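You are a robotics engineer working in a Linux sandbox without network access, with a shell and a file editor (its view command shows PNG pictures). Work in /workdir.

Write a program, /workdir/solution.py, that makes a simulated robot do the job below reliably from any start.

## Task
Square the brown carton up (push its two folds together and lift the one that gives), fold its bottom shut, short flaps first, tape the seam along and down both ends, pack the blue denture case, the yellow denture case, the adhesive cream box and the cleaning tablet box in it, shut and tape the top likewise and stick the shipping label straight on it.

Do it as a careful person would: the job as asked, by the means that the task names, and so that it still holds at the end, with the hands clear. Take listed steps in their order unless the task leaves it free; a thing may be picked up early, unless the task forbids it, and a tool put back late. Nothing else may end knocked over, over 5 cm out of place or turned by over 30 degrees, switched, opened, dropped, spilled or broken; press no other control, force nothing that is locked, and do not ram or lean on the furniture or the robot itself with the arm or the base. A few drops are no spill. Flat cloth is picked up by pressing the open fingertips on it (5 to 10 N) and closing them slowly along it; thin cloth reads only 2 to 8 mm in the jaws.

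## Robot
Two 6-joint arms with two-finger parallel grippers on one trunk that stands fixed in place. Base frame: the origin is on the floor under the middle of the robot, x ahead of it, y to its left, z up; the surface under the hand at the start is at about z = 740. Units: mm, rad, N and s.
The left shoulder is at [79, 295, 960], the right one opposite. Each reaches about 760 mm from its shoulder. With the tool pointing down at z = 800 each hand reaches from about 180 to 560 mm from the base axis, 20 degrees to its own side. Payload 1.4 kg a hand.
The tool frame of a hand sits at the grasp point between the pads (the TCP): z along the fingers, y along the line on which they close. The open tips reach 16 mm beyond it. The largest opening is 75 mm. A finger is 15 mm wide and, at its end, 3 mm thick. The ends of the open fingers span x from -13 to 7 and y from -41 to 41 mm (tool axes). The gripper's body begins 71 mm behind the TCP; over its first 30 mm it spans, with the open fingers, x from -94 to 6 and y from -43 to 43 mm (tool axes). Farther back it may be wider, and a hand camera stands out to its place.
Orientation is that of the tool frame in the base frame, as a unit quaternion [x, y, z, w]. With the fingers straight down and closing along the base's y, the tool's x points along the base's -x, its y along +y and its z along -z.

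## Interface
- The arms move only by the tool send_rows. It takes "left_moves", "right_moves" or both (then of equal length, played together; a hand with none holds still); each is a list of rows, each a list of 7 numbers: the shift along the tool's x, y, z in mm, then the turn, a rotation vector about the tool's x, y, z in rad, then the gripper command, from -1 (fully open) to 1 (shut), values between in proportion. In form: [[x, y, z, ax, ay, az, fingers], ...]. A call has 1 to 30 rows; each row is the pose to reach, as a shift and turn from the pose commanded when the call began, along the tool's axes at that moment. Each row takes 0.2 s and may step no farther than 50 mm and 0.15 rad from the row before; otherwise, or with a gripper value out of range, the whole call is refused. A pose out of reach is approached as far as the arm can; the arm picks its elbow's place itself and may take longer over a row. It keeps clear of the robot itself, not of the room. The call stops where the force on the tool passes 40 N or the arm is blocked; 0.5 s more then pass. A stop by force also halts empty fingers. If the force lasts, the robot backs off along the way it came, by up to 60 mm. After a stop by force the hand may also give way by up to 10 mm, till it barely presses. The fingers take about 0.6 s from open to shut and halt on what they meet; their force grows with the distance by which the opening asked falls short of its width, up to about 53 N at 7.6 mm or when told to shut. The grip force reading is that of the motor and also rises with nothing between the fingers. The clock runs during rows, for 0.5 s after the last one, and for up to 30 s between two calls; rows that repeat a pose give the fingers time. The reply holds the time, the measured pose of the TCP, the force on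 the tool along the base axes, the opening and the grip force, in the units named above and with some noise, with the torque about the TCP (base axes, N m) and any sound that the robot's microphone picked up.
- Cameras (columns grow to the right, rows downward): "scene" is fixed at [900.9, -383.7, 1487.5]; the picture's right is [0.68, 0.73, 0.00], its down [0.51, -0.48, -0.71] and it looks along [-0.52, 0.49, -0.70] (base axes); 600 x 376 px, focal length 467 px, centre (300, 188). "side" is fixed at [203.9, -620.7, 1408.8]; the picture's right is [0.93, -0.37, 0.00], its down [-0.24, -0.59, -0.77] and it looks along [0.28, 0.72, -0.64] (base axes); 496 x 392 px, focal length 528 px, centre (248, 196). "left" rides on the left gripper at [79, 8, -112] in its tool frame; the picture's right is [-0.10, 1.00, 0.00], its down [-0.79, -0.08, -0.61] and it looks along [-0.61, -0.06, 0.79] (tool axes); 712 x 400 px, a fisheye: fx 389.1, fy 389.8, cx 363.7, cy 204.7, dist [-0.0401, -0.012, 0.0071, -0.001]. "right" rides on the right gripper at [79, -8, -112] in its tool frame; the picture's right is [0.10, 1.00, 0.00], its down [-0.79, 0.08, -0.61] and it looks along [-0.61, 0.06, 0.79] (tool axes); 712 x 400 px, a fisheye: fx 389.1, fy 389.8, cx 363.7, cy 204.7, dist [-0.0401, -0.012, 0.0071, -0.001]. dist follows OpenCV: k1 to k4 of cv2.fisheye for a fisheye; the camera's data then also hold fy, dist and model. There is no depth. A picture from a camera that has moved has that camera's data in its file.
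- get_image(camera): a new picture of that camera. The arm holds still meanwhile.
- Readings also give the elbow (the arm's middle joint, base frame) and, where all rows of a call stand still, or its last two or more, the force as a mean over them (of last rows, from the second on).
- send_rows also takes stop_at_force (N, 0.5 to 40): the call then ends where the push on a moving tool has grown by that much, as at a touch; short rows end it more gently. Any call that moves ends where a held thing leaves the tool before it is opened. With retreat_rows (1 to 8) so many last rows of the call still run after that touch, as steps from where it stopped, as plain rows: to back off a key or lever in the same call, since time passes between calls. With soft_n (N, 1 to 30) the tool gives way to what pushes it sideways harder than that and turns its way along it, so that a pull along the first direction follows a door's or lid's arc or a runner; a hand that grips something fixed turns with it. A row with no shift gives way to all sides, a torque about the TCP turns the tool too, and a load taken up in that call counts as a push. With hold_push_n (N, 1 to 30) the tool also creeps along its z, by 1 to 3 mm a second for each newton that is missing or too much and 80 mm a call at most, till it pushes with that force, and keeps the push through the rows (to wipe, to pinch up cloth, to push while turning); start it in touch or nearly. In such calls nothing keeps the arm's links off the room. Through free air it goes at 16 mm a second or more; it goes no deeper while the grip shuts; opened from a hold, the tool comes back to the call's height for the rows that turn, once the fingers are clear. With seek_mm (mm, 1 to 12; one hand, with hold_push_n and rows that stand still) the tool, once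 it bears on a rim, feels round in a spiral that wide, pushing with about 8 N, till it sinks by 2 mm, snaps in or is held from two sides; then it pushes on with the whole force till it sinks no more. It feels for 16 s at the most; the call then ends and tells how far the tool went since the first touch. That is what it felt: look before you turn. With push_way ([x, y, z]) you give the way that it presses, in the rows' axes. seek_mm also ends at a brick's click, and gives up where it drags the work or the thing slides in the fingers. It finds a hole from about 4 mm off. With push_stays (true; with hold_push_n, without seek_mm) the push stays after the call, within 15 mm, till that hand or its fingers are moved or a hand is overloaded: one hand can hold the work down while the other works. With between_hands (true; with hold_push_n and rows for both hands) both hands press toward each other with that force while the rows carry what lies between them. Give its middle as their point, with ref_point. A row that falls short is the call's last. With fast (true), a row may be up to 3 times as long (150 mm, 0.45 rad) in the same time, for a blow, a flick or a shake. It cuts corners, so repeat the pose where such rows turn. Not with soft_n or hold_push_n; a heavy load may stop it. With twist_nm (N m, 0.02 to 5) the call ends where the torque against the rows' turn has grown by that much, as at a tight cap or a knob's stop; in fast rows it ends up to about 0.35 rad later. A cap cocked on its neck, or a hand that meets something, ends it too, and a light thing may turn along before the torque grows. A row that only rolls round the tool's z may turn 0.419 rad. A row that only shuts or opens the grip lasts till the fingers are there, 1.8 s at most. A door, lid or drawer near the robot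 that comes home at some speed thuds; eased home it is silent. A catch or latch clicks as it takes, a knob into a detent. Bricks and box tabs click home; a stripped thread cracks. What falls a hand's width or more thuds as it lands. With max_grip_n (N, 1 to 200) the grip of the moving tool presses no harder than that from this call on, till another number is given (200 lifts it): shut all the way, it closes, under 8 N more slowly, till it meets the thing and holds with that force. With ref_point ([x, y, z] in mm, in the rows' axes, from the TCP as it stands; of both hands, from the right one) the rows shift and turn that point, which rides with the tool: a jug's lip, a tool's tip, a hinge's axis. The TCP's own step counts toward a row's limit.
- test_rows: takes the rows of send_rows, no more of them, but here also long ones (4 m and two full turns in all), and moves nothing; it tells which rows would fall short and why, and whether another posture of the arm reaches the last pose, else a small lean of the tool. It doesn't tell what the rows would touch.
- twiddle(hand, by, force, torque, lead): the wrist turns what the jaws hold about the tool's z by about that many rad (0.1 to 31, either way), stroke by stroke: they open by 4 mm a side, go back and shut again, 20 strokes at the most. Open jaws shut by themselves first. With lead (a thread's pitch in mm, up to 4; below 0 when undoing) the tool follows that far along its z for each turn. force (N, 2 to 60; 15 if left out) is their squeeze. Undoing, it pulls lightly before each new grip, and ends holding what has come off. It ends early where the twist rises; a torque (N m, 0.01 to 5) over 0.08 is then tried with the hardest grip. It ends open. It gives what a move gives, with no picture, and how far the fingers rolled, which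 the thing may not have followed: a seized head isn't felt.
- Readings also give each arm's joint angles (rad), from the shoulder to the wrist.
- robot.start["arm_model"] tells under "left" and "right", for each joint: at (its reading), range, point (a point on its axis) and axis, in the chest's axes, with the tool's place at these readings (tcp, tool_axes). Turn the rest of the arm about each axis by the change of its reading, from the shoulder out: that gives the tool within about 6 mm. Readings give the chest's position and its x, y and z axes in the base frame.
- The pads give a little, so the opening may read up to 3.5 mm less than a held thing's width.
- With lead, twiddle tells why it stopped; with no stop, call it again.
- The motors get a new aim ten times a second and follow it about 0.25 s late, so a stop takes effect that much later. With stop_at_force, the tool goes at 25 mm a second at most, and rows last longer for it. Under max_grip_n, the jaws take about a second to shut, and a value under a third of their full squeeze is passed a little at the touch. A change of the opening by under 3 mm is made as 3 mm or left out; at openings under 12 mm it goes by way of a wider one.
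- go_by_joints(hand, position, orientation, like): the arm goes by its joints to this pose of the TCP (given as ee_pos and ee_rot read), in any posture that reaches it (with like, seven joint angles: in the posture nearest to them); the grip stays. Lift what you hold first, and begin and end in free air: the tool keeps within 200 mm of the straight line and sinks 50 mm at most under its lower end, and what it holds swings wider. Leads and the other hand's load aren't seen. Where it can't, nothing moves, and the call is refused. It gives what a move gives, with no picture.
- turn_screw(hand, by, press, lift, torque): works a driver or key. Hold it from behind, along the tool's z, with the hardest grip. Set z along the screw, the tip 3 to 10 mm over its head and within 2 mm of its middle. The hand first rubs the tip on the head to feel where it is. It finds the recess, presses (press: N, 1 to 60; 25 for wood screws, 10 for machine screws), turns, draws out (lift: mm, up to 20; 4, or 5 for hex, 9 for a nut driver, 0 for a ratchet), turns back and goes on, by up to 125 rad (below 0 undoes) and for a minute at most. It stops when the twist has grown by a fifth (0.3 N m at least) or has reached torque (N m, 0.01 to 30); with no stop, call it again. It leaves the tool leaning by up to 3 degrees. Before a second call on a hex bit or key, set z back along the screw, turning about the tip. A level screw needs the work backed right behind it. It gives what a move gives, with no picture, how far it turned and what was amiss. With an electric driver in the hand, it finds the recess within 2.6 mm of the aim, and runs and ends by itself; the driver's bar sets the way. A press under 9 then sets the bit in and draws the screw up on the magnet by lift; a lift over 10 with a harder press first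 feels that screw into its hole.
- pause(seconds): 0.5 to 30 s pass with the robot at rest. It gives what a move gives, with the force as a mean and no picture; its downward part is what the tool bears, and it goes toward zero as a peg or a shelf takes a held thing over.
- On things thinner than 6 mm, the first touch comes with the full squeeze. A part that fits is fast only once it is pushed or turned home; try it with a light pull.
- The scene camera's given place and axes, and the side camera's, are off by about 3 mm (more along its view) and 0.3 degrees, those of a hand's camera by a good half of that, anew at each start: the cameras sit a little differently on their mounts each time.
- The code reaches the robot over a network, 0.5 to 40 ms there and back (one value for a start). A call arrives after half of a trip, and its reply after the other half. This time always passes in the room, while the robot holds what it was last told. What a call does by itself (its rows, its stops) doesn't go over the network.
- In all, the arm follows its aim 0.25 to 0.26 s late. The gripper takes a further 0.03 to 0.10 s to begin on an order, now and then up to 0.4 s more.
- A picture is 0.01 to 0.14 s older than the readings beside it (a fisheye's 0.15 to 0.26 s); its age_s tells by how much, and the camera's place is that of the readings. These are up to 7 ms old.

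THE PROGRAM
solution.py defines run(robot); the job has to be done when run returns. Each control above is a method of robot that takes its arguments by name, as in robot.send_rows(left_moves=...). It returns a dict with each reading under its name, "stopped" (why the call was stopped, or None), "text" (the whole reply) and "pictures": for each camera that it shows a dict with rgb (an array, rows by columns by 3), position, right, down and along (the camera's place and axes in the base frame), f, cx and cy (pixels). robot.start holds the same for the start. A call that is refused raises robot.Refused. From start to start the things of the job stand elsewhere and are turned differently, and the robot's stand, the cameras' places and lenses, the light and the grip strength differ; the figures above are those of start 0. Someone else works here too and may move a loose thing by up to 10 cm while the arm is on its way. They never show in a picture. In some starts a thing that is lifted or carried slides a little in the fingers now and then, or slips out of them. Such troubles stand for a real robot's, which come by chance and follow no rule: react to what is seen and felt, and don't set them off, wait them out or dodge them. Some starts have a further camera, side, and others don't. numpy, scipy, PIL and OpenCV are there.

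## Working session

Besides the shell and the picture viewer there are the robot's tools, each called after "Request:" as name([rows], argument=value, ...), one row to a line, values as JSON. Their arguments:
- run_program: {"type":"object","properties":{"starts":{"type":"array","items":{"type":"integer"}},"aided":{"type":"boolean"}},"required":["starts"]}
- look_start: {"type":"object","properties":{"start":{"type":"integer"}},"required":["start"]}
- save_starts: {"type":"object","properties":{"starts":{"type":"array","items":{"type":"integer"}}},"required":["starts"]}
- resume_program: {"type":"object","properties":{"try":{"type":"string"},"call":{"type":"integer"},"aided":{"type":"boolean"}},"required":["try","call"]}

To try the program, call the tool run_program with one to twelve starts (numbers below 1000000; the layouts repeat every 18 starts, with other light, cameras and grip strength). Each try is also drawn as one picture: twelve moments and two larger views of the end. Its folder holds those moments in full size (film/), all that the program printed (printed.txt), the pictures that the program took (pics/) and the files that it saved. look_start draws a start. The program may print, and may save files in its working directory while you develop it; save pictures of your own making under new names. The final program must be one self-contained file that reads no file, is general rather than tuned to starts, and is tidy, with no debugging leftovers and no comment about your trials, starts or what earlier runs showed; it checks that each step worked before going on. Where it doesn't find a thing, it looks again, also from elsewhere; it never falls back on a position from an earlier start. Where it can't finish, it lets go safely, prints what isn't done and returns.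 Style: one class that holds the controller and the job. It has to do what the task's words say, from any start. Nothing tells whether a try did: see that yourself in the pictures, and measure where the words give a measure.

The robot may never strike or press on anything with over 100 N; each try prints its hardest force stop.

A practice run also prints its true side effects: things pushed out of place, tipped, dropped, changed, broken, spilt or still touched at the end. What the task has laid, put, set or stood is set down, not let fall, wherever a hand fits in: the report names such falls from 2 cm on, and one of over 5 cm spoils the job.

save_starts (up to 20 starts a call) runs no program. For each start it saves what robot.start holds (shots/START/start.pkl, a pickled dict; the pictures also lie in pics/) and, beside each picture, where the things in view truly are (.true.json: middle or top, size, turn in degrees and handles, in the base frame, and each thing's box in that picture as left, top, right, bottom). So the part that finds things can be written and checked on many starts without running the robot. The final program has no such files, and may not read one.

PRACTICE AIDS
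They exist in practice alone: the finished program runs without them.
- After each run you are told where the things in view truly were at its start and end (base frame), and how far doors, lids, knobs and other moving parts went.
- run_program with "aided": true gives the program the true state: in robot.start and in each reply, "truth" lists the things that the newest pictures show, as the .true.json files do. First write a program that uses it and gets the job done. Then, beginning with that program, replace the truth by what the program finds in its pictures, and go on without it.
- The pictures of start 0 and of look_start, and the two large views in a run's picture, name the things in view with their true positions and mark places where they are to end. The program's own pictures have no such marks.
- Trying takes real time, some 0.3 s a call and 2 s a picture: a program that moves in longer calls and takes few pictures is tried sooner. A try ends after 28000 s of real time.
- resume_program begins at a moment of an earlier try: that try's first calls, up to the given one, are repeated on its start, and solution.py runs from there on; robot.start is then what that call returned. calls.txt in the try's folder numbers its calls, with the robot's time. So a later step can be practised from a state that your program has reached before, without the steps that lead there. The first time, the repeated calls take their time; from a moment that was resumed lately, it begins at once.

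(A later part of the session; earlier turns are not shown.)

```bash
cd /workdir && cat f/00_head.py f/05_things.py
```

```text
"""Builds a flat carton, packs it, tapes it shut and labels it, with two soft arms.

Lengths are in mm, angles in degrees, forces in N. A pose is a pair of a place and axes, a box is a pose with half sizes.
The geometry takes any leading dimensions, so that whole paths, and many candidates for them, are worked out at once.
"""
import itertools

import cv2
import numpy as np
from scipy import ndimage
from scipy.spatial.transform import Rotation

rad, deg = np.radians, np.degrees
EX, EY, EZ = EYE = np.eye(3)
HANDS = ("left", "right")
SIDE = {"left": 1.0, "right": -1.0}
OTHER = {"left": "right", "right": "left"}
TABLE = 740.0

JOINT_LOW = np.array([-148, -88, 2, -88, 2, -118.0])
JOINT_HIGH = np.array([173, 118, 175, 88, 178, 118.0])
STIFFNESS = rad([80, 80, 80, 10, 10, 10])  # N m for each degree
FRICTION = np.array([0.35, 1.0, 0.8, 0.09, 0.1, 0.08])
MOST_TORQUE = np.array([5, 6, 5, 2.5, 2.5, 1.2])

# An arm's error: six joint offsets, its shift, its pitch, the wrist's softness, and its camera's shift and turn.
USUAL_ERROR = np.array([0, 0.3, 0, 1.0, 0, 0, 4, -1, -3, -0.8, 0.85, 0, 0, 0, 0, 0, 0])
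ERROR_SPREAD = np.array([0.6, 0.5, 0.5, 2.5, 1.5, 1.5, 2.5, 2, 2, 0.3, 0.25, 1.7, 1.7, 1.7, 0.17, 0.17, 0.17])

# Spheres (x, y, z, radius) in the tool's axes; a finger's y counts from its pad.
FINGER = np.array([(-3, 1.5, 14, 2), (5, 1.5, 14, 2), (-10, 3, 4, 3), (4, 3, 4, 3), (-19, 4, -6, 4), (3, 4, -6, 4), (-27, 6, -18, 6),
                   (1, 6, -18, 6), (-35, 8, -30, 8), (-1, 8, -30, 8), (-43, 14, -50, 14), (-7, 14, -50, 14), (-84, 14, -63, 12)])
PALM = np.array([(x, y, -77, 12) for x in (-83, -44, -5) for y in (-32, 0, 32)] + [(-44, 0, z, 31) for z in (-108, -132, -156, -180)]
                + [(x, 0, x / 7 - 134, 9) for x in range(-12, 70, 11)] + [(86, 0, -126, 21)])
TIP_SPHERES = 8
TIP, HEEL = np.array([0, 0, 16.0]), np.array([-5, 0, 16.0])
TRUNK = [(np.array([0, 0, 825.0]), EYE, np.array([190, 440, 37.0])), (np.array([0, 0, 1200.0]), EYE, np.array([40, 40, 400.0]))]


def vec(*parts):
    return np.stack(np.broadcast_arrays(*parts), -1).astype(float)


def size(v):
    return np.linalg.norm(v, axis=-1)


def unit(v):
    return v / size(v)[..., None]


def times(amount, v):
    return np.asarray(amount)[..., None] * v


def sin(angle):
    return np.sin(rad(angle))


def cos(angle):
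    return np.cos(rad(angle))


def heading(v):
    return deg(np.arctan2(v[..., 1], v[..., 0]))


def wrap(angle, period=360):
    return (angle + period / 2) % period - period / 2


def turn(axis, angle):
    skew, angle = np.cross(EYE, np.asarray(axis)[..., None, :]), np.asarray(angle)[..., None, None]
    return EYE + sin(angle) * skew + (1 - cos(angle)) * (skew @ skew)


def spin(v):
    """The turn about v by its length."""
    return turn(v / (size(v)[..., None] + 1e-12), size(v))


def spun(axes):
    return deg(Rotation.from_matrix(axes.reshape(-1, 3, 3)).as_rotvec()).reshape(axes.shape[:-1])


def back(axes):
    return np.swapaxes(axes, -1, -2)


def apply(axes, v):
    return (axes @ np.asarray(v, float)[..., None])[..., 0]


def frame(z, y):
    z, y = np.broadcast_arrays(unit(z), y)
    y = unit(y - times((y * z).sum(-1), z))
    return np.stack([np.cross(y, z), y, z], -1)


def leaning(x, y, roll):
    """The tool pointing down, rolled about the vertical and then leant toward x and y."""
    return spin(vec(y, np.negative(x), 0)) @ turn(EZ, roll) @ frame(-EZ, EY)


def within(outer, inner):
    """A pose or box given in the axes of another pose."""
    return (outer[0] + apply(outer[1], inner[0]), outer[1] @ inner[1], *inner[2:])


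def inverse(pose):
    return -apply(back(pose[1]), pose[0]), back(pose[1])


def shifted(pose, by):
    return (pose[0] + by, *pose[1:])


def grown(box, by):
    return box[0], box[1], box[2] + by


def withdrawn(pose, by):
    """The tool drawn back along its fingers."""
    return pose[0] - times(by, pose[1][..., 2]), pose[1]


def tool_at(point, axes, spot=TIP):
    """The pose at which that spot of the tool lies on the point."""
    return point - apply(axes, spot), axes


def rows(path):
    """The path with as many places as axes, and at least one row."""
    shape = np.broadcast_shapes(path[0].shape[:-1], path[1].shape[:-2], (1,))
    return np.broadcast_to(path[0], shape + (3,)), np.broadcast_to(path[1], shape + (3, 3))


def row(path, index):
    places, axes = rows(path)
    return places[..., index, :], axes[..., index, :, :]


def joined(*paths):
    paths = [rows(path) for path in paths]
    lead = np.broadcast_shapes(*(path[0].shape[:-2] for path in paths))
    return tuple(np.concatenate([np.broadcast_to(path[k], lead + path[k].shape[-2 - k:]) for path in paths], -2 - k) for k in (0, 1))


def least(*values):
    return np.min(np.broadcast_arrays(*values), 0)


def chain(hand, q):
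    """The tool's pose, the axes behind joint 4, and the places of shoulder, elbow, joint 4 and wrist."""
    side = SIDE[hand]
    base = turn(EZ, -side * q[..., 0])
    points = [vec(60, 300 * side, 960) + 20 * base[..., 0]]
    for k, link in enumerate(((0, 0, 264), (-60, 0, 245), (0, 0, 74))):
        axes = base @ turn(EY, q[..., 1:k + 2].sum(-1))
        points.append(points[-1] + apply(axes, link))
    tool = axes @ turn(EX, side * (90 - q[..., 4])) @ turn(EZ, -side * q[..., 5])
    return (points[-1] + apply(tool, (44, 0, 166.3)), tool), axes, points


def solve(hand, pose):
    """The joint angles for a pose, and how much farther the arm could stretch."""
    side, forearm, crook = SIDE[hand], np.hypot(245, 60), deg(np.arctan2(60, 245))
    wrist = pose[0] - apply(pose[1], (44, 0, 166.3)) - vec(60, 300 * side, 960)
    axes = turn(EZ, -heading(wrist)) @ pose[1]
    lean, swing = (heading(axes[..., ::-2, 2]) + 30) % 360 - 30, deg(np.arcsin(np.clip(-axes[..., 1, 2], -1, 1)))
    roll = heading((turn(EX, -swing) @ turn(EY, -lean) @ axes)[..., 0])
    reach = vec(wrist[..., 2] - 74 * cos(lean), size(wrist[..., :2]) - 20 - 74 * sin(lean))
    bend = deg(np.arccos(np.clip((size(reach) ** 2 - 264 ** 2 - forearm ** 2) / (2 * 264 * forearm), -1, 1)))
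    upper = heading(reach) - heading(vec(264 + forearm * cos(bend), forearm * sin(bend)))
    q = vec(-side * heading(wrist), upper, bend + crook, lean - upper - bend - crook, 90 - side * swing, -side * roll)
    return q, 264 + forearm - size(reach)


def jacobian(hand, q, spot):
    """For each joint, how a spot of the tool shifts (m) and turns for each rad."""
    tool, axes, (shoulder, elbow, fourth, wrist) = chain(hand, q)
    side, point = SIDE[hand], tool[0] + apply(tool[1], spot)
    joints = [(-side * EZ, vec(60, 300 * side, 0)), (axes[..., 1], shoulder), (axes[..., 1], elbow), (axes[..., 1], fourth),
              (-side * axes[..., 0], wrist), (-side * tool[1][..., 2], wrist)]
    return np.stack([np.concatenate(np.broadcast_arrays(np.cross(axis, point - at) / 1000, axis), -1) for axis, at in joints], -2)


def sag(q, error):
    """How far the links stand from where the motors read, by their offsets and their weight."""
    lean, swing = q[..., 1:4].sum(-1), q[..., 4] - 90
    wrist = sin(lean) * (0.69 + 0.62 * cos(swing)), 0.62 * sin(swing) * cos(lean)
    elbow = wrist[0] + 4.5 * sin(q[..., 1] + q[..., 2] - 14)
    soft = [error[10] * (0.37 * torque + 0.12 * np.tanh(torque / 0.05)) for torque in wrist]
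    return error[:6] + vec(0, 0.03 * (elbow + 7.2 * sin(q[..., 1])), 0.03 * elbow, *soft, 0)


def mounting(error):
    pivot, axes = vec(60, 0, 960), turn(EY, error[9])
    return pivot + error[6:9] - axes @ pivot, axes


def true_pose(hand, q, error):
    return within(mounting(error), chain(hand, q + sag(q, error))[0])


def motor_angles(hand, pose, error):
    """What the motors read at a true pose, and the margin to the nearest limit."""
    q, spare = solve(hand, within(inverse(mounting(error)), pose))
    q = q - sag(q - error[:6], error)
    return q, np.minimum(np.minimum(q - JOINT_LOW, JOINT_HIGH - q).min(-1), spare / 2)


def box_gap(spheres, box):
    """For each pose and sphere, its distance from the box."""
    local = np.abs((spheres[0] - np.asarray(box[0])[..., None, :]) @ box[1]) - box[2]
    return size(np.maximum(local, 0)) + np.minimum(local.max(-1), 0) - spheres[1]


def sphere_gap(one, other):
    square = (one[0] ** 2).sum(-1)[..., None] + (other[0] ** 2).sum(-1)[..., None, :] - 2 * one[0] @ back(other[0])
    return (np.sqrt(np.maximum(square, 0)) - one[1][:, None] - other[1]).min((-1, -2))


def all_of(spheres):
    """The spheres of a whole path as one set."""
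    return spheres[0].reshape(1, -1, 3), np.resize(spheres[1], spheres[0].size // 3)


def search(score, *bounds, rounds=8, crowd=96):
    """The parameters within the bounds that score highest, and that score. score gets a column of values for each."""
    low, high = np.array(bounds, float).T
    chance = np.random.default_rng(0)
    tried = chance.uniform(low, high, (4 * crowd, len(low)))
    scores = score(*tried.T[..., None])
    for _ in range(rounds):
        top = np.argsort(-scores)[:crowd // 6]
        tried, scores = tried[top], scores[top]
        parents = tried[chance.integers(len(top), size=crowd) ** 2 // len(top)]
        spread = (0.7 * tried.std(0) + 0.02 * (high - low)) * chance.uniform(0.1, 1, (crowd, 1))
        new = np.clip(parents + spread * chance.normal(size=parents.shape), low, high)
        tried, scores = np.vstack([tried, new]), np.r_[scores, score(*new.T[..., None])]
    return tried[scores.argmax()], scores.max()


def hinge(facing, angle):
    """The hinge of the upper flap on the wall that faces that way, folded in by the angle: x out of the flap, z to its rim."""
    return within((0, turn(EZ, facing)), (vec(70, 0, 48) if facing % 180 else vec(95, 0, 44.5), turn(EY, np.negative(angle))))


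def flap(carton, facing, angle):
    return within(within(carton, hinge(facing, angle)), (vec(0, 0, 35), EYE, vec(1.75, 95 if facing % 180 else 67, 35)))


def on_flap(carton, facing, angle, along, out):
    return within(within(carton, hinge(facing, angle)), (vec(3, along, out), EYE))[0]


def flap_grip(carton, facing, angle, slant, along, out=52, side=-1):
    """The jaws round a flap, the fingers slanting along its hinge. side tells which way round they are."""
    return within(within(carton, hinge(facing, angle)), (vec(0, along, out), frame(vec(0, sin(slant), -cos(slant)), times(np.sign(side), EX))))


def across_seam(carton, along, out=0, up=0, lean=38):
    """The right hand's fingers lying across the seam, or drawn out from there, to keep the long flaps down."""
    return within(carton, tool_at(vec(along, 16 - out, 46 + up), frame(vec(0, sin(lean), -cos(lean)), EX), HEEL))


def body(carton, above=48):
    """The carton's box from the table up to that height over its middle."""
    below = carton[0][..., 2] - TABLE
    return within(carton, (vec(0, 0, (above - below) / 2), EYE, vec(97, 72, (above + below) / 2)))


# The tape gun's axes: x toward its roller, y toward its roll, z up as it lies.
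ROLLER = vec(142, -47, 0)
GUN_WEIGHT = 5.5
GUN_SPHERES = np.array([(x, -15, 0, 18) for x in (-140, -112, -84, -56)] + [(35, 12, 0, 56), (-20, -15, -10, 22), (95, -30, -22, 12), (125, -25, 0, 14)]
                       + [(142, -47, z, 13) for z in (-17, 0, 17)])


# The roller's way over the carton: along, up, the gun's slope, and its push along and up.
SEAM = np.array([(-135, 70, 88, 0, 0), (-121, -10, 88, 0, 0), (-109, -10, 88, 4, 0), (-109, 44, 88, 4, 0),
                 (-112, 46, 88, 0, 0), (-110, 66, 88, 0, 0), (-88, 68, 88, 0, 0), (-85, 62, 88, 0, -5), (-40, 62, 85, 0, -5), (88, 62, 42, 0, -6),
                 (97, 66, 40, 0, 0), (116, 62, 38, 0, 0), (116, 38, 38, 0, 0), (109, 36, 38, -4, 0), (109, -10, 38, -4, 0), (118, -12, 62, -4, 0)])


def gun_grip(facing):
    """The jaws round the gun's handle, with the hand's camera toward the roller (1) or away from it (-1)."""
    return vec(-52 + 8 * facing, -15, -7), frame(-EZ, -facing * EY)


def gun_on(carton, along, up, slope, across=0, yaw=0, tilt=0):
    """The gun with its roller at that place in the plane of the seam."""
    return within(carton, tool_at(vec(along, across, up), spin(vec(tilt, 0, yaw)) @ frame(EY, vec(-sin(slope), 0, cos(slope))), ROLLER))


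GOODS = {"blue denture case": vec(78, 58, 36), "yellow denture case": vec(78, 58, 36), "cleaning tablet box": vec(70, 45, 34),
         "adhesive cream box": vec(105, 30, 24)}
# Where each lies in the carton: along, across, the height under it, its turn, and its play lengthwise.
SLOTS = dict(zip(GOODS, ((53, 0, -42, 90, 20), (-28, -29, -42, 0, 5), (-28, 34, -42, 0, 5), (-17, 0, -6, 90, 5))))
SPREAD = -15
FOOTPRINT = np.array([(x, y, 15, 0) for x in (-97, -48, 0, 48, 97) for y in (-72, -24, 24, 72)])
CORNERS = vec(*np.meshgrid((-1, 1), (-1, 1), (-1, 1), indexing="ij")).reshape(8, 3)


def spheres_at(path, spheres):
    return path[0][..., None, :] + spheres[:, :3] @ back(path[1]), spheres[:, 3]


def walls(carton):
    """The open carton's sides and flaps."""
    return [box for facing in (0, 90, 180, 270) for box in (
        within(within(carton, hinge(facing, 0)), (vec(1, 0, -48), EYE, vec(2, 97 if facing % 180 else 72, 48))), flap(carton, facing, SPREAD * (facing % 180 > 0)))]


def resting(place, axes, half):
    """A tilted box with its lowest corner at the place's height."""
    return place + times(apply(np.abs(axes), half)[..., 2], EZ), axes
```

```bash
cd /workdir && cat f/20_arm.py f/dev0.py f/dev1.py
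```

```text
class Packer:
    """The controller of both arms, and the job."""

    def __init__(self, robot):
        self.robot, self.now = robot, robot.start
        self.error = {hand: USUAL_ERROR for hand in HANDS}
        self.sent = {hand: self.reading(hand) for hand in HANDS}
        self.goal = {hand: self.pose(hand) for hand in HANDS}
        self.opening = {hand: min(self.now[hand + "_opening"], 75) for hand in HANDS}
        self.bias = {hand: np.zeros(6) for hand in HANDS}
        self.drag = {hand: np.zeros(6) for hand in HANDS}
        self.push = {hand: (np.zeros(3), TIP) for hand in HANDS}
        self.rub = {hand: np.zeros(3) for hand in HANDS}
        self.weight = {hand: (np.zeros(3), TIP) for hand in HANDS}
        self.carried = {hand: np.zeros((0, 4)) for hand in HANDS}
        self.things, self.heard = {}, ""

    # The arms

    def call(self, name, **arguments):
        self.now = {**self.now, **getattr(self.robot, name)(**arguments)}
        self.heard += "".join(line for line in self.now["text"].splitlines() if line.startswith("heard"))
        self.noted(name, arguments)  #DEV

    def reading(self, hand):
        return vec(*self.now[hand + "_ee_pos"]), Rotation.from_quat(self.now[hand + "_ee_rot"]).as_matrix()

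    def angles(self, hand):
        return solve(hand, self.reading(hand))[0]

    def lag(self, hand):
        return solve(hand, self.sent[hand])[0] - self.angles(hand)

    def link_angles(self, hand):
        """The motors' angles, less what the gears give under the load."""
        lag = self.lag(hand)
        return self.angles(hand) - 0.04 * lag - vec(0.12, 0, 0, 0, 0, 0) * np.tanh(10 * lag)

    def pose(self, hand):
        return true_pose(hand, self.link_angles(hand), self.error[hand])

    def point(self, hand, spot=TIP):
        return within(self.pose(hand), (spot, EYE))[0]

    def behind(self, hand):
        return size(self.pose(hand)[0] - self.goal[hand][0])

    def torque(self, hand, q, load):
        return apply(jacobian(hand, q, load[1])[..., :3], load[0])

    def felt(self, hand, spot=TIP):
        """The force that the tool exerts at that spot, besides bearing what it holds."""
        q = self.angles(hand)
        torque = STIFFNESS * self.lag(hand) - self.torque(hand, q, self.weight[hand]) - FRICTION * self.drag[hand]
        return np.linalg.lstsq(jacobian(hand, q, spot)[:, :3] / FRICTION[:, None], torque / FRICTION, rcond=None)[0]

    def resume(self, hand):
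        """Makes the pose where the hand stands its command again."""
        place, axes = self.sent[hand] = self.reading(hand)
        try:
            self.call("go_by_joints", hand=hand, position=place.tolist(), orientation=Rotation.from_matrix(axes).as_quat().tolist())
        except self.robot.Refused:
            pass
        self.goal[hand], self.bias[hand] = self.pose(hand), np.zeros(6)

    def send(self, paths, **options):
        """Plays the paths' rows, each led by as much as friction and loads hold the arm back."""
        commands = {}
        for hand, path in paths.items():
            q = motor_angles(hand, joined(self.goal[hand], path), self.error[hand])[0]
            drags = []
            for change in np.diff(q, axis=0):
                self.drag[hand] = np.clip(self.drag[hand] + change / 0.2, -1, 1)
                drags.append(self.drag[hand])
            before = solve(hand, self.sent[hand])[0]
            loads = self.weight[hand], (self.push[hand][0] + self.rub[hand], self.push[hand][1])
            lead = self.bias[hand] + sum(self.torque(hand, q, load) for load in loads) / STIFFNESS
            lead += 0.7 * FRICTION / STIFFNESS * np.array(drags[:1] + drags)
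            lead += times(np.linspace(1, 0, len(q)) ** 2, before - q[0] - lead[0])
            commands[hand], self.goal[hand] = np.clip(q + lead, JOINT_LOW + 0.3, JOINT_HIGH - 0.3), row(path, -1)
        poses = [chain(hand, q)[0] for hand, q in commands.items()]
        strides = np.max([np.maximum(size(np.diff(p, axis=0)) / 45, size(spun(back(R[:-1]) @ R[1:])) / 8) for p, R in poses], 0)
        marks = np.concatenate([k + np.arange(1, n + 1) / n for k, n in enumerate(strides.astype(int) + 1)])
        for part in np.array_split(marks, -(-len(marks) // 30)):
            moves = {}
            for hand, q in commands.items():
                path = chain(hand, vec(*(np.interp(part, np.arange(len(q)), joint) for joint in q.T)))[0]
                place, axes = within(inverse(self.sent[hand]), path)
                moves[hand + "_moves"] = np.c_[place, rad(spun(axes)), np.full(len(part), 1 - self.opening[hand] / 37.5)].tolist()
                self.sent[hand] = row(path, -1)
            self.call("send_rows", **moves, **options)
            if self.now["stopped"] or "out of reach" in self.now["text"]:
                let_go = "left the tool" in self.now["text"]
                for hand in paths:
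                    self.resume(hand)
                reached = sum(size(rows(path)[0] - self.goal[hand][0]) for hand, path in paths.items()).argmin()
                return let_go and self.send({hand: row(path, slice(reached, None)) for hand, path in paths.items()}, **options)
        return True

    def spaced(self, paths, step):
        """The paths from the hands' goals on, with equal numbers of rows at most one step apart."""
        count = max(len(rows(path)[0]) for path in paths.values())
        ways = {hand: joined(self.goal[hand], row(path, np.minimum(np.arange(count), len(rows(path)[0]) - 1))) for hand, path in paths.items()}
        legs = {hand: (np.diff(p, axis=0), spun(R[1:] @ back(R[:-1]))) for hand, (p, R) in ways.items()}
        steps = np.max([np.maximum(size(shift) / step, size(swing) / min(step / 2.5, 7)) for shift, swing in legs.values()], 0).astype(int) + 1
        leg, share = np.repeat(np.arange(count), steps), np.concatenate([np.arange(1, n + 1) / n for n in steps])
        return {hand: (p[leg] + times(share, legs[hand][0][leg]), spin(times(share, legs[hand][1][leg])) @ R[leg]) for hand, (p, R) in ways.items()}

    def move(self, step=15, **paths):
        return self.send(self.spaced(paths, step))

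    def correct(self, hand):
        """Leads the arm on by what it still lacks of its goal; while it pushes, only by a force across the push."""
        q, (force, spot) = self.link_angles(hand), self.push[hand]
        lack = motor_angles(hand, self.goal[hand], self.error[hand])[0] - q
        if force.any():
            motion, plane = jacobian(hand, q, spot)[:, :3], np.linalg.svd(force[None])[2][1:]
            motion = motion @ plane.T
            rub = plane @ self.rub[hand] + 0.7 * np.linalg.solve(motion.T @ (motion / STIFFNESS[:, None]), lack @ motion)
            self.rub[hand] = rub @ plane / max(1, size(rub) / 12)
        else:
            torque = STIFFNESS * (self.bias[hand] + 0.8 * lack)
            self.bias[hand] = torque / max(1, *np.abs(torque / MOST_TORQUE)) / STIFFNESS

    def settle(self, *hands, rounds=2):
        for _ in range(rounds):
            for hand in hands:
                self.correct(hand)
            self.send({hand: self.goal[hand] for hand in hands})

    def follow(self, step=8, **paths):
        """Goes along the paths row by row, and corrects the arms after each. It ends where one is held back."""
        paths = self.spaced(paths, step)
        for k in range(len(next(iter(paths.values()))[0])):
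            if not self.send({hand: row(path, k) for hand, path in paths.items()}) or max(map(self.behind, paths)) > 25:
                say("BLOCKED", self.calls, *map(self.behind, paths))  #DEV
                return False
            for hand in paths:
                self.correct(hand)
        return True

    def press(self, hand, force, spot=TIP):
        self.push[hand], self.rub[hand] = (np.array(force, float), spot), self.rub[hand] * np.any(force)

    def relax(self, *hands):
        for hand in hands:
            self.push[hand], self.rub[hand], self.bias[hand] = (np.zeros(3), TIP), np.zeros(3), np.zeros(6)

    def jaws(self, hand, opening, **options):
        self.opening[hand] = opening
        self.send({hand: row(self.goal[hand], [0] * 5)}, **options)
        return self.now[hand + "_opening"]

    # Keeping clear

    def spheres(self, hand, path, opening=0):
        """Spheres that cover the arm along a path, the fingertips first, and its margin to the limits."""
        path = rows(path)
        q, margin = motor_angles(hand, path, self.error[hand])
        finger = FINGER + (0, opening / 2, 0, 0)
        tool = np.vstack([np.stack([finger, finger * (1, -1, 1, 1)], 1).reshape(-1, 4), PALM, self.carried[hand]])
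        _, axes, (shoulder, elbow, fourth, wrist) = chain(hand, q + self.error[hand][:6])
        forearm = -230 * (axes @ turn(EY, -q[..., 3]))[..., 2]
        arm = [(wrist - 62 * axes[..., 0], 42), ((wrist + fourth) / 2 - 45 * axes[..., 0], 30), (elbow, 48), (0.4 * shoulder + 0.6 * elbow, 38)]
        arm += [(fourth + share * forearm, 43) for share in np.linspace(0, 1, 5)]
        links = np.stack([centre for centre, _ in arm], -2) + self.error[hand][6:9]
        centres = np.concatenate([path[0][..., None, :] + tool[:, :3] @ back(path[1]), links], -2)
        return centres, np.r_[tool[:, 3], [radius for _, radius in arm]], margin

    def standing(self, hand):
        return self.spheres(hand, self.goal[hand], self.opening[hand])

    def room(self, *without):
        return TRUNK + [box for name, box in self.things.items() if name not in without]

    def gaps(self, spheres, boxes, arms=(), table=TABLE):
        """For each pose, the least distance from the limits, the table, the boxes and other arms."""
        return least(2.5 * spheres[2] - 5, (spheres[0][..., 2] - spheres[1]).min(-1) - table,
                     *(box_gap(spheres, box).min(-1) for box in boxes), *(sphere_gap(spheres, arm) - 6 for arm in arms))

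    def slant_gaps(self, spheres, *boxes):
        """The same for boxes that the fingertips touch: near the tips, a small distance counts for more."""
        share = np.clip(size(spheres[0] - spheres[0][..., :4, :].mean(-2, keepdims=True)) / 150, 0.05, 1)
        return least(*((box_gap(spheres, box) / share)[..., TIP_SPHERES:].min(-1) for box in boxes))

    def plan_pair(self, arm, *bounds):
        """For each hand, the parameters at which arm gives it the best score, with its spheres clear of the other's."""
        ways, others = {}, []
        for hand in HANDS * 2:
            def score(*way):
                spheres, own = arm(hand, *way)
                return own + least(30, *(sphere_gap(spheres, other).min(-1) for other in others)) - 30

            ways[hand], best = search(score, *bounds, crowd=64)
            others = [arm(hand, *ways[hand][:, None, None])[0]]
            say("pair", hand, ways[hand], best)  #DEV
        return ways

    def travel(self, hand, pose, opening=None, boxes=None):
        """Goes through free air, along a curve of the joints that keeps clear of everything."""
        opening = self.opening[hand] if opening is None else opening
        boxes, other = self.room() if boxes is None else boxes, [self.standing(OTHER[hand])]
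        first, last = motor_angles(hand, joined(self.goal[hand], pose), self.error[hand])[0]

        def curve(bulge, count=19):
            t, bulge = np.linspace(0, 1, count)[:, None], vec(*bulge)
            q = first + (last - first) * t + 3 * t * (1 - t) * ((1 - t) * bulge[..., :6] + t * bulge[..., 6:])
            return true_pose(hand, np.clip(q, JOINT_LOW, JOINT_HIGH), self.error[hand])

        def score(*bulge):
            path = curve(bulge)
            gaps = self.gaps(self.spheres(hand, path, max(opening, self.opening[hand])), boxes, other)
            run = np.cumsum(size(np.diff(path[0], axis=-2, prepend=path[0][..., :1, :])), -1)
            wanted = least(35, gaps[..., :1] + run / 4, gaps[..., -1:] + (run[..., -1:] - run) / 4)
            return (gaps - wanted).min(-1) - np.abs(vec(*bulge)).sum((-1, -2)) / 25 - run[..., -1] / 100

        bulge, best = np.zeros(12), score(*np.zeros((12, 1, 1)))[0]
        for reach in (20, 45, 80):
            if best < -9 - reach / 10:
                bulge, best = max((bulge, best), search(score, *[(-reach, reach)] * 12, crowd=48, rounds=10), key=lambda found: found[1])
        say("travel", hand, round(best), self.gaps(self.spheres(hand, curve(bulge), opening), boxes, other)[::3].round()) if best < -15 else 0  #DEV
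        self.relax(hand)
        self.opening[hand] = opening
        path = curve(bulge, 41)
        count = int(np.maximum(size(np.diff(path[0], axis=0)) / 28, size(spun(path[1][1:] @ back(path[1][:-1]))) / 6).sum()) + 3
        return self.send({hand: row(curve(bulge, count), slice(1, None))})

    def park(self, hand):
        pose = vec(300, 330 * SIDE[hand], 1020), leaning(25, 0, 0)
        if size(self.goal[hand][0] - pose[0]) > 20:
            self.travel(hand, pose)

    def travel_both(self, poses, opening):
        gaps = {hand: sphere_gap(self.spheres(hand, pose, opening), self.standing(OTHER[hand])).min() for hand, pose in poses.items()}
        first = max(gaps, key=gaps.get)
        if gaps[first] < 30:
            self.park(OTHER[first])
        for hand in first, OTHER[first]:
            self.travel(hand, poses[hand], opening)


import pickle
np.set_printoptions(precision=1, suppress=True, linewidth=200)
DBG = open("dbg.txt", "w")
TRUTH, LOG, STATES = {}, [], open("states.pkl", "wb")


def say(*a):
    print(*[round(float(k), 1) if isinstance(k, (float, np.floating)) else k for k in a], file=DBG, flush=True)

    def noted(self, name, arguments):
        self.calls = getattr(self, "calls", 0) + 1
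        pickle.dump((self.calls, pickle.dumps({"was": {k: v for k, v in self.now.items() if k not in ("pictures", "text")}, **{k: v for k, v in vars(self).items() if k not in ("robot", "now", "views", "was") and not callable(v)}})), STATES)
        STATES.flush()
        for t in self.now.get("truth") or []:
            TRUTH[t["name"].replace("brown carton ", "")] = t
        extra = [l for l in self.now["text"].split("\n") if l and not l.startswith(("time", "left_", "right_", "chest", "left joints", "right joints", "stops so far"))]
        if extra == ["heard: rip"]:
            print("rip%d" % self.calls, end=" ", file=DBG, flush=True)
        elif extra and name != "get_image":
            say("TEXT", self.calls, *extra)

    def show(self, tag="", hands="", ref=None):
        T = {t["name"].replace("brown carton ", ""): t for t in self.now.get("truth") or []}
        out = [self.calls, tag] + ["".join(w[0] for w in n.split()).replace("f", "F", n.startswith("front")) + "=%d" % t["now"] for n, t in sorted(T.items())
                                   if "now" in t and "door" not in n and "back wall" != n != "right wall" and abs(t["now"]) > 1.5]
        if "inside" in T:
            out += [T["inside"]["top"], "%d" % T["inside"]["yaw"]]
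        if "brown carton" in T:
            out += ["t%d" % T["brown carton"]["tilt"]]
        for h in HANDS:
            if h[0] in hands:
                p, R = self.pose(h)
                spot = self.push[h][1]
                G = EYE if ref is None else ref[1]
                out += ["|" + h[0], (self.point(h, spot) - (0 if ref is None else ref[0])) @ G, "e", (self.point(h, spot) - within(self.goal[h], (spot, EYE))[0]) @ G,
                        size(spun(R @ self.goal[h][1].T)), "F", self.felt(h, spot) @ G]
        say(*out)

    def peek(self, *cameras):
        for camera in cameras or ("side", "scene"):
            if camera in self.robot.start["pictures"] or camera != "side" or True:
                try:
                    self.call("get_image", camera=camera)
                except self.robot.Refused:
                    pass

    def true_carton(self, z=860):
        for n in ("inside", "brown carton", "left wall", "right wall"):
            TRUTH.pop(n, None)
        self.peek()
        T = TRUTH
        if "inside" in T:
            c, X = vec(*T["inside"]["top"]), turn(EZ, T["inside"]["yaw"]) @ EX
            c = c + X * 70 * sin(90 - T.get("left wall", T.get("right wall", {"now": 90}))["now"])
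        else:
            l, r = vec(*T["left wall"]["centre"]), vec(*T["right wall"]["centre"])
            c, X = (l + r) / 2, unit(l - r)
        c[2] = z
        return c, turn(EZ, heading(X if X[1] + X[0] > 0 else -X))

    def start5(self):
        self.error = {"left": vec(-0.3, 0.4, -0.2, 3.7, -0.5, 0.9, 13.2, 1.1, -4.3, -0.8, 1, -0.1, -0.6, 0.5, -0.1, -0.1, 0.0),
                      "right": vec(-0.1, 1.1, -0.7, 2.6, -0.6, 0.9, 10.2, -2.0, -3.5, -1.2, 1, -2.7, -1.0, 0, 0, 0, 0)}
        for n, c, s, yaw in (("blue", (568, 219, 758), (78, 58, 36), -82), ("yellow", (569, 84, 758), (78, 58, 36), 11), ("cream", (366, -171, 752), (105, 30, 24), 144),
                             ("tablets", (573, -31, 757), (70, 45, 34), -102), ("feeder", (543, -159, 778), (120, 144, 76), -86), ("gun", (418, 395, 769), (307, 125, 58), 9)):
            self.things[n] = vec(*c), turn(EZ, yaw), vec(*s) / 2
        self.things["wall"] = within((vec(395, 111, 740), turn(EZ, 4)), (vec(0, 885, 400), EYE, vec(2000, 500, 1000)))
        self.things["leaflet"] = within((vec(395, 111, 740), turn(EZ, 4)), (vec(380, 0, 130), EYE, vec(100, 400, 135)))
        for h in HANDS:
            self.resume(h)

    def restore(self):
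        vars(self).update(pickle.loads(SAVED))

    def true_box(self):
        """Full pose from the truth: z toward the bottom flaps."""
        TRUTH.clear()
        self.peek()
        model = {"brown carton": vec(0, 71.5, 0), "back wall": vec(0, -71.5, 0), "left wall": vec(97, 0, 0), "right wall": vec(-97, 0, 0)}
        for name, facing in (("left", 0), ("front", 90), ("right", 180), ("back", 270)):
            for end, z in (("bottom", 1), ("top", -1)):
                n = "%s %s flap" % (name, end)
                if n in TRUTH:
                    model[n] = flap((np.zeros(3), EYE), facing, TRUTH[n]["now"])[0] * (1.02, 1.02, z)
        A, B = (np.array(v, float) for v in zip(*[(p, TRUTH[n]["centre"]) for n, p in model.items() if n in TRUTH]))
        R = Rotation.align_vectors(B - B.mean(0), A - A.mean(0))[0].as_matrix()
        return B.mean(0) - R @ A.mean(0), R
```

```bash
cd /workdir && cat f/50_close.py f/55_turn.py f/60_gun.py
```

```text
    # Folding

    def spread_long_flaps(self, carton):
        """Bends both long flaps outward, so that they are out of the short ones' way."""
        room = self.room("carton") + [flap(carton, end, 0) for end in (0, 180)]

        def gripping(hand, slant, along, side, angle=vec(0, 0, -40, SPREAD), out=vec(105, 52, 52, 105)):
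            return flap_grip(carton, 90 * SIDE[hand], angle, slant, along, out, side)

        def arm(hand, *way):
            spheres = self.spheres(hand, gripping(hand, *way), 36)
            return spheres, least(self.gaps(spheres, room), 20).min(-1) - np.abs(vec(*way)).sum((-1, -2)) / 40

        ways = self.plan_pair(arm, (-50, 50), (-50, 50), (-1, 1))

        def hands(angle, out=52):
            return {hand: gripping(hand, *way, angle, out) for hand, way in ways.items()}

        self.things["carton"] = body(carton, 118)
        self.travel_both(hands(0, 105), 45)
        self.settle(*HANDS, rounds=1)
        self.move(8, **hands(0))
        self.opening.update(left=0, right=0)
        self.move(**hands(np.zeros(4)))
        self.move(**hands(-42))
        self.show("spread", "lr", carton)  #DEV
        self.relax(*HANDS)
        self.move(**hands(SPREAD))
        self.opening.update(left=30, right=30)
        self.move(**hands(np.full(3, SPREAD)))
        self.move(**hands(SPREAD, 110))
        self.show("spread")  #DEV

    def fold_short_flaps(self, carton, spread):
        """A hand to each flap, so that their pushes cancel. They go well past level, as the card springs back."""
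        room, folding = self.room("carton") + [flap(carton, side, spread) for side in (90, -90)], np.linspace(-20, 121, 13)
        facing = {"left": 0, "right": 180}

        def pushing(hand, x, y, roll, dx, dy):
            share = np.linspace(0, 1, 13)
            return tool_at(on_flap(carton, facing[hand], folding, 0, 53 - 6 * share), leaning(x + share * dx, y + share * dy, roll))

        def arm(hand, *way):
            spheres = self.spheres(hand, pushing(hand, *way))
            gaps = least(self.gaps(spheres, room), self.slant_gaps(spheres, *(flap(carton, end, folding.clip(-5)) for end in (0, 180))), 18)
            return spheres, gaps.min(-1) - (np.hypot(*way[:2]) / 5 + np.hypot(*way[3:]) / 30)[:, 0]

        paths = {hand: pushing(hand, *way) for hand, way in self.plan_pair(arm, (-40, 60), (-60, 60), (-180, 180), (-30, 30), (-30, 30)).items()}
        self.things["carton"] = body(carton, 118)
        self.travel_both({hand: shifted(row(path, 0), 12 * SIDE[hand] * carton[1][:, 0]) for hand, path in paths.items()}, 0)
        self.settle(*HANDS, rounds=1)
        for k, angle in enumerate(folding):
            for hand in HANDS:
                self.press(hand, -np.clip(angle / 3, 0, 4.5) * flap(carton, facing[hand], angle)[1][:, 0])
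            if not self.follow(20, **{hand: row(path, k) for hand, path in paths.items()}):
                break
        self.call("pause", seconds=8)
        self.show("short %d" % folding[k], "lr", carton)  #DEV
        self.relax(*HANDS)
        self.move(20, **{hand: row(path, slice(k, None, -1)) for hand, path in paths.items()})
        self.show("shorts free")  #DEV

    def fold_first_flap(self, carton, target, spread):
        """The right hand sets the carton to the target by its right flap and folds that, while the left keeps the short flaps down."""
        room, rolled = self.room("carton"), np.linspace(spread, 57, 4)
        ploughing = across_seam(target, 55, vec(92, 68, 54, 42, 35, 26), vec(60, 47, 38, 24, 11, 1), 45)
        plough = self.spheres("right", ploughing, 36)

        def spanning(sideways, lean, across):
            return within(target, tool_at(vec(0, across, np.full(4, 44)), turn(EX, sideways) @ turn(EY, lean) @ frame(-EZ, EX)))

        def score(slant, where, *span):
            free = joined(flap_grip(carton, -90, spread, slant, where, vec(100, 52)), flap_grip(target, -90, 40, slant, where))
            right, left = self.spheres("right", flap_grip(target, -90, rolled, slant, where), 4), self.spheres("left", spanning(*span), 75)
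            return least(self.gaps(self.spheres("right", free, 45), room).min(-1), self.gaps(right, room, [left]).min(-1), 20,
                         box_gap(right, body(target)).min((-1, -2)) + 12, self.gaps(left, room, [all_of(plough)]).min(-1),
                         self.gaps(left, [flap(target, 90, spread), flap(target, -90, rolled)]).min(-1) + 5) \
                - (abs(where / 20) + abs(span[1] / 3) + abs(span[2] / 20))[:, 0]

        (slant, where, *span), best = search(score, (20, 75), (-75, -20), (-45, 10), (-15, 15), (0, 45))
        say("long", vec(slant, where, *span), best)  #DEV
        start, end, holding = (*(flap_grip(place, -90, spread, slant, where) for place in (carton, target)), row(spanning(*span), 0))
        self.things["carton"] = body(carton, 118)
        self.park("left")
        self.travel("right", flap_grip(carton, -90, spread, slant, where, 100), 45)
        self.follow(20, right=start)
        self.settle("right", rounds=1)
        self.jaws("right", 0)
        self.show("gripped", "r", carton)  #DEV
        self.move(10, right=joined(shifted(start, 3 * EZ), shifted(end, 3 * EZ), end))
        self.settle("right")
        self.show("set", "r", target)  #DEV
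        self.things["carton"] = body(target, 80)
        self.travel("left", withdrawn(holding, 125), 75, self.room() + [flap(target, side, spread) for side in (90, -90)])
        self.follow(20, left=holding)
        self.settle("left", rounds=1)
        self.show("shorts", "l", target)  #DEV
        self.follow(12, right=flap_grip(target, -90, rolled[1:], slant, where))
        self.show("roll", "r", target)  #DEV
        self.follow(20, right=flap_grip(target, -90, 40, slant, where))
        self.jaws("right", 25)
        self.relax("right")
        self.move(right=withdrawn(self.goal["right"], 50))
        self.show("released", "l", target)  #DEV
        self.things["carton"] = body(target, 105)
        self.travel("right", row(ploughing, 0), 36)
        self.follow(10, right=ploughing)
        self.press("right", -8 * EZ, HEEL)
        self.settle("right", rounds=1)
        self.relax("left")
        self.move(left=withdrawn(holding, 125))
        self.show("pressed", "r", target)  #DEV

    def crease_last_flap(self, carton, spread):
        """The left hand folds its flap most of the way, while the right presses the carton down; then both let go."""
        room, folding, still = self.room("carton"), np.linspace(spread - 25, 72, 12), [self.standing("right")]

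        def pushing(x, y, roll, dx, dy):
            share = np.linspace(0, 1, 12)
            return tool_at(on_flap(carton, 90, folding, -55, 58), leaning(x + share * dx, y + share * dy, roll))

        def score(*way):
            left = self.spheres("left", pushing(*way))
            gaps = least(self.gaps(left, room, still), self.slant_gaps(left, flap(carton, 90, folding.clip(spread - 5))), 18)
            return gaps.min(-1) - (np.hypot(*way[:2]) / 8 + np.hypot(*way[3:]) / 40)[:, 0]

        way, best = search(score, (-40, 60), (-60, 60), (-180, 180), (-30, 30), (-30, 30))
        say("second", way, best)  #DEV
        path = pushing(*way)
        self.things["carton"] = body(carton, 120)
        self.travel("left", shifted(row(path, 0), 10 * carton[1][:, 1]), 0, self.room() + [flap(carton, 90, spread)])
        self.press("right", -11 * EZ, HEEL)
        for k, angle in enumerate(folding):
            self.press("left", -np.clip((angle - spread) / 4, 0, 4) * flap(carton, 90, angle)[1][:, 0])
            self.follow(20, left=row(path, k), right=self.goal["right"])
            self.show("push %d" % angle, "lr", carton) if k % 3 == 2 else 0  #DEV
        self.call("pause", seconds=4)
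        self.relax(*HANDS)
        self.move(left=row(path, [9, 7, 4]), right=across_seam(carton, 55, 32, 10, 45))
        self.move(left=withdrawn(self.goal["left"], 50), right=across_seam(carton, 55, 32, 75))
        self.show("creased", "r", carton)  #DEV

    def hold_shut(self, carton):
        """The right hand comes down on the rims of both long flaps."""
        self.opening["right"] = 14
        self.move(right=across_seam(carton, 30, -30, 75))
        self.follow(10, right=across_seam(carton, 30, vec(-30, -6, 0), vec(50, 20, 0)))
        self.press("right", -11 * EZ, HEEL)
        self.settle("right")
        self.things["carton"] = body(carton)
        self.show("hold", "r", carton)  #DEV

    def turn_over(self, place):
        """Both hands pinch the long walls, set the carton straight and tumble it forward by quarter turns till it stands on its bottom."""
        for _ in range(5):
            carton = self.true_box()
            carton = within(carton, (np.zeros(3), turn(EZ, 180 * (carton[1][1, 1] < 0))))
            yaw = heading(carton[1][:, 1]) - 90
            pitch = round(heading((turn(EZ, -yaw) @ carton[1])[::-2, 2]) / 90) % 4 * 90
            say("carton", carton[0], yaw, pitch)  #DEV
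            if pitch == 180:
                return
            if abs(yaw) > 20 or size((carton[0] - place)[:2]) > 60:
                self.tumble(carton, place, pitch, pitch, (0, 10))
            else:
                self.tumble(carton, place + (30 - pitch / 3) * EX, pitch, pitch + 90, (0, -34) if pitch else (-40, -10))

    def tumble(self, carton, place, first, last, spot, skew=0):
        room, share, yaw = self.room("carton"), np.linspace(0, 1, 7), heading(carton[1][:, 1]) - 90
        pitches = first + share * (last - first)
        places = carton[0] + times(share, place - carton[0])
        places[:, 2] = TABLE + 97 * abs(sin(pitches)) + np.maximum(119 * cos(pitches), -50 * cos(pitches))
        places[1:-1, 2] += 8

        def carrying(swing):
            return places, turn(EZ, yaw + share * (swing - yaw)) @ turn(EY, pitches)

        def pinching(hand, swing, cone, aim, off=0):
            point, axes = within(carrying(swing), (vec(spot[0], SIDE[hand] * (72 + off), spot[1]), turn(EY, aim - first - (pitches - first) / 6)))
            return tool_at(point, axes @ turn(EX, SIDE[hand] * (90 - cone)))

        def score(swing, *ways):
            arms = [self.spheres(hand, pinching(hand, swing, *way)) for hand, way in zip(HANDS, (ways[:2], ways[2:]))]
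            return least(self.gaps(arms[0], room, arms[1:]), self.gaps(arms[1], room), 35).min(-1) - (ways[0] + ways[2] + 4 * abs(swing - straight))[:, 0] / 10

        straight = heading(place - 60 * EX) / 2 + skew
        (swing, *ways), best = search(score, (straight - 25, straight + 25), *[(43, 60), (85, 190)] * 2, crowd=64)
        say("tumble", vec(swing, *ways), best)  #DEV
        path, ways = carrying(swing), dict(zip(HANDS, (ways[:2], ways[2:])))

        def hands(k, off=1):
            return {hand: row(pinching(hand, swing, *ways[hand], off), k) for hand in HANDS}

        self.things["carton"] = within(row(path, 0), (vec(0, 0, -35), EYE, vec(97, 72, 85)))
        self.travel_both(hands(0, 30), 0)
        self.follow(15, **hands(0, 12))
        self.settle(*HANDS, rounds=1)
        self.move(4, **hands(0))
        for k in range(7):
            for hand in HANDS:
                self.press(hand, -9 * SIDE[hand] * path[1][k, :, 1])
            self.follow(20, **hands(k))
            say("   .", self.calls, pitches[k], TRUTH.get("brown carton", {}).get("foot_top_z"), self.felt("left"), self.felt("right"))  #DEV
            if size(self.point("left") - self.point("right")) < 135:
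                break
        self.relax(*HANDS)
        self.move(**hands([k] * 3))
        self.move(6, **hands(k, 30))
        self.things["carton"] = within(row(path, k), (vec(0, 0, -35), EYE, vec(97, 72, 85)))

    # The tape gun

    def take_gun(self, gun, facing):
        grip = within(gun, gun_grip(facing))
        self.things["gun"] = (*gun, vec(153, 62, 29))
        self.travel("left", withdrawn(grip, 70), 55)
        self.follow(15, left=withdrawn(grip, 25))
        self.move(6, left=grip)
        width = self.jaws("left", 0)
        say("gun width", width)  #DEV
        self.gun_hold = inverse(gun_grip(facing))
        self.carried["left"] = np.c_[within(self.gun_hold, (GUN_SPHERES[:, :3], EYE))[0], GUN_SPHERES[:, 3]]
        self.weight["left"] = GUN_WEIGHT * EZ, within(self.gun_hold, (vec(35, 0, -5), EYE))[0]
        del self.things["gun"]
        self.follow(left=shifted(grip, 15 * EZ))

    def holding_gun(self, gun):
        return within(gun, inverse(self.gun_hold))

    def lay_gun(self, gun):
        grip = self.holding_gun(gun)
        self.follow(left=shifted(grip, 4 * EZ))
        self.weight["left"], self.carried["left"] = (np.zeros(3), TIP), np.zeros((0, 4))
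        self.relax("left")
        self.move(5, left=grip)
        self.jaws("left", 55)
        self.move(left=withdrawn(grip, 70))
        self.things["gun"] = (*gun, vec(153, 62, 29))

    def taping_place(self, carton):
        """A place for the carton, at which the left hand can draw the gun over it and the right hand can hold it."""
        room, grip = self.room("carton"), gun_grip(1)
        others = [box for name, box in self.things.items() if name != "carton"]

        def placed(u, v, yaw):
            return within(self.bench, (vec(u, v, carton[0][2] - TABLE), EYE))[0], turn(EZ, yaw)

        def score(*where):
            place = placed(*where)
            gun, foot = gun_on(place, *SEAM.T[:3]), spheres_at(place, FOOTPRINT + (0, 0, TABLE - carton[0][2], 0))
            holder = self.spheres("right", across_seam(place, vec(55, 55, -15), vec(26, 92, 0), vec(0, 60, 0), 45), 36)
            return least(self.gaps(self.spheres("left", within(gun, grip)), room).min(-1), self.gaps(holder, room).min(-1), 30,
                         box_gap(spheres_at(gun, GUN_SPHERES), TRUNK[0]).min((-1, -2)) + 12, self.on_bench(foot) + 15,
                         *(box_gap(foot, box).min((-1, -2)) - 10 for box in others)) \
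                - (size(place[0][..., :2] - (390, 45)) / 15 + abs(where[2] - 35) / 5)[:, 0]

        where, best = search(score, (-40, 130), (-130, 100), (15, 70))
        say("station", where, placed(*where)[0], best)  #DEV
        return placed(*where)

    def on_bench(self, spheres):
        """How far the spheres stay behind the table's near edge."""
        return ((spheres[0] - self.bench[0]) @ self.bench[1][:, 0]).min((-1, -2)) + 140

    def tape(self, carton):
        """Draws the gun up the near end, along the seam and down the far end, and tips it there to cut."""
        spot = within(self.gun_hold, (ROLLER, EYE))[0]

        def roll(*stations, harder=1):
            self.heard = ""
            for along, up, slope, *push in SEAM[list(stations)]:
                self.press("left", carton[1] @ vec(push[0], 0, push[1]) * harder, spot)
                self.follow(12 if any(push) else 25, left=self.holding_gun(gun_on(carton, along, up, slope)))
                self.show("tape", "l", carton)  #DEV
            return "rip" in self.heard

        self.travel("left", self.holding_gun(gun_on(carton, *SEAM[0, :3])))
        roll(0, 1, 2, 3)
        roll(4, 5, 6, 7, 8)
        self.relax("right")
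        self.move(right=across_seam(carton, vec(30, 30, -15), vec(0, 100, 100), vec(25, 50, 50)))
        roll(9)
        self.move(right=across_seam(carton, -15, 14, 25))
        self.follow(12, right=across_seam(carton, -15, 14, 3))
        self.press("right", -11 * EZ, HEEL)
        self.settle("right", rounds=1)
        roll(10, 11, 12, 13, 14)
        roll(15)
        self.relax(*HANDS)
        self.move(left=self.holding_gun(gun_on(carton, 150, vec(0, 90), 55)), right=across_seam(carton, -15, vec(14, 100), vec(30, 70)))
```

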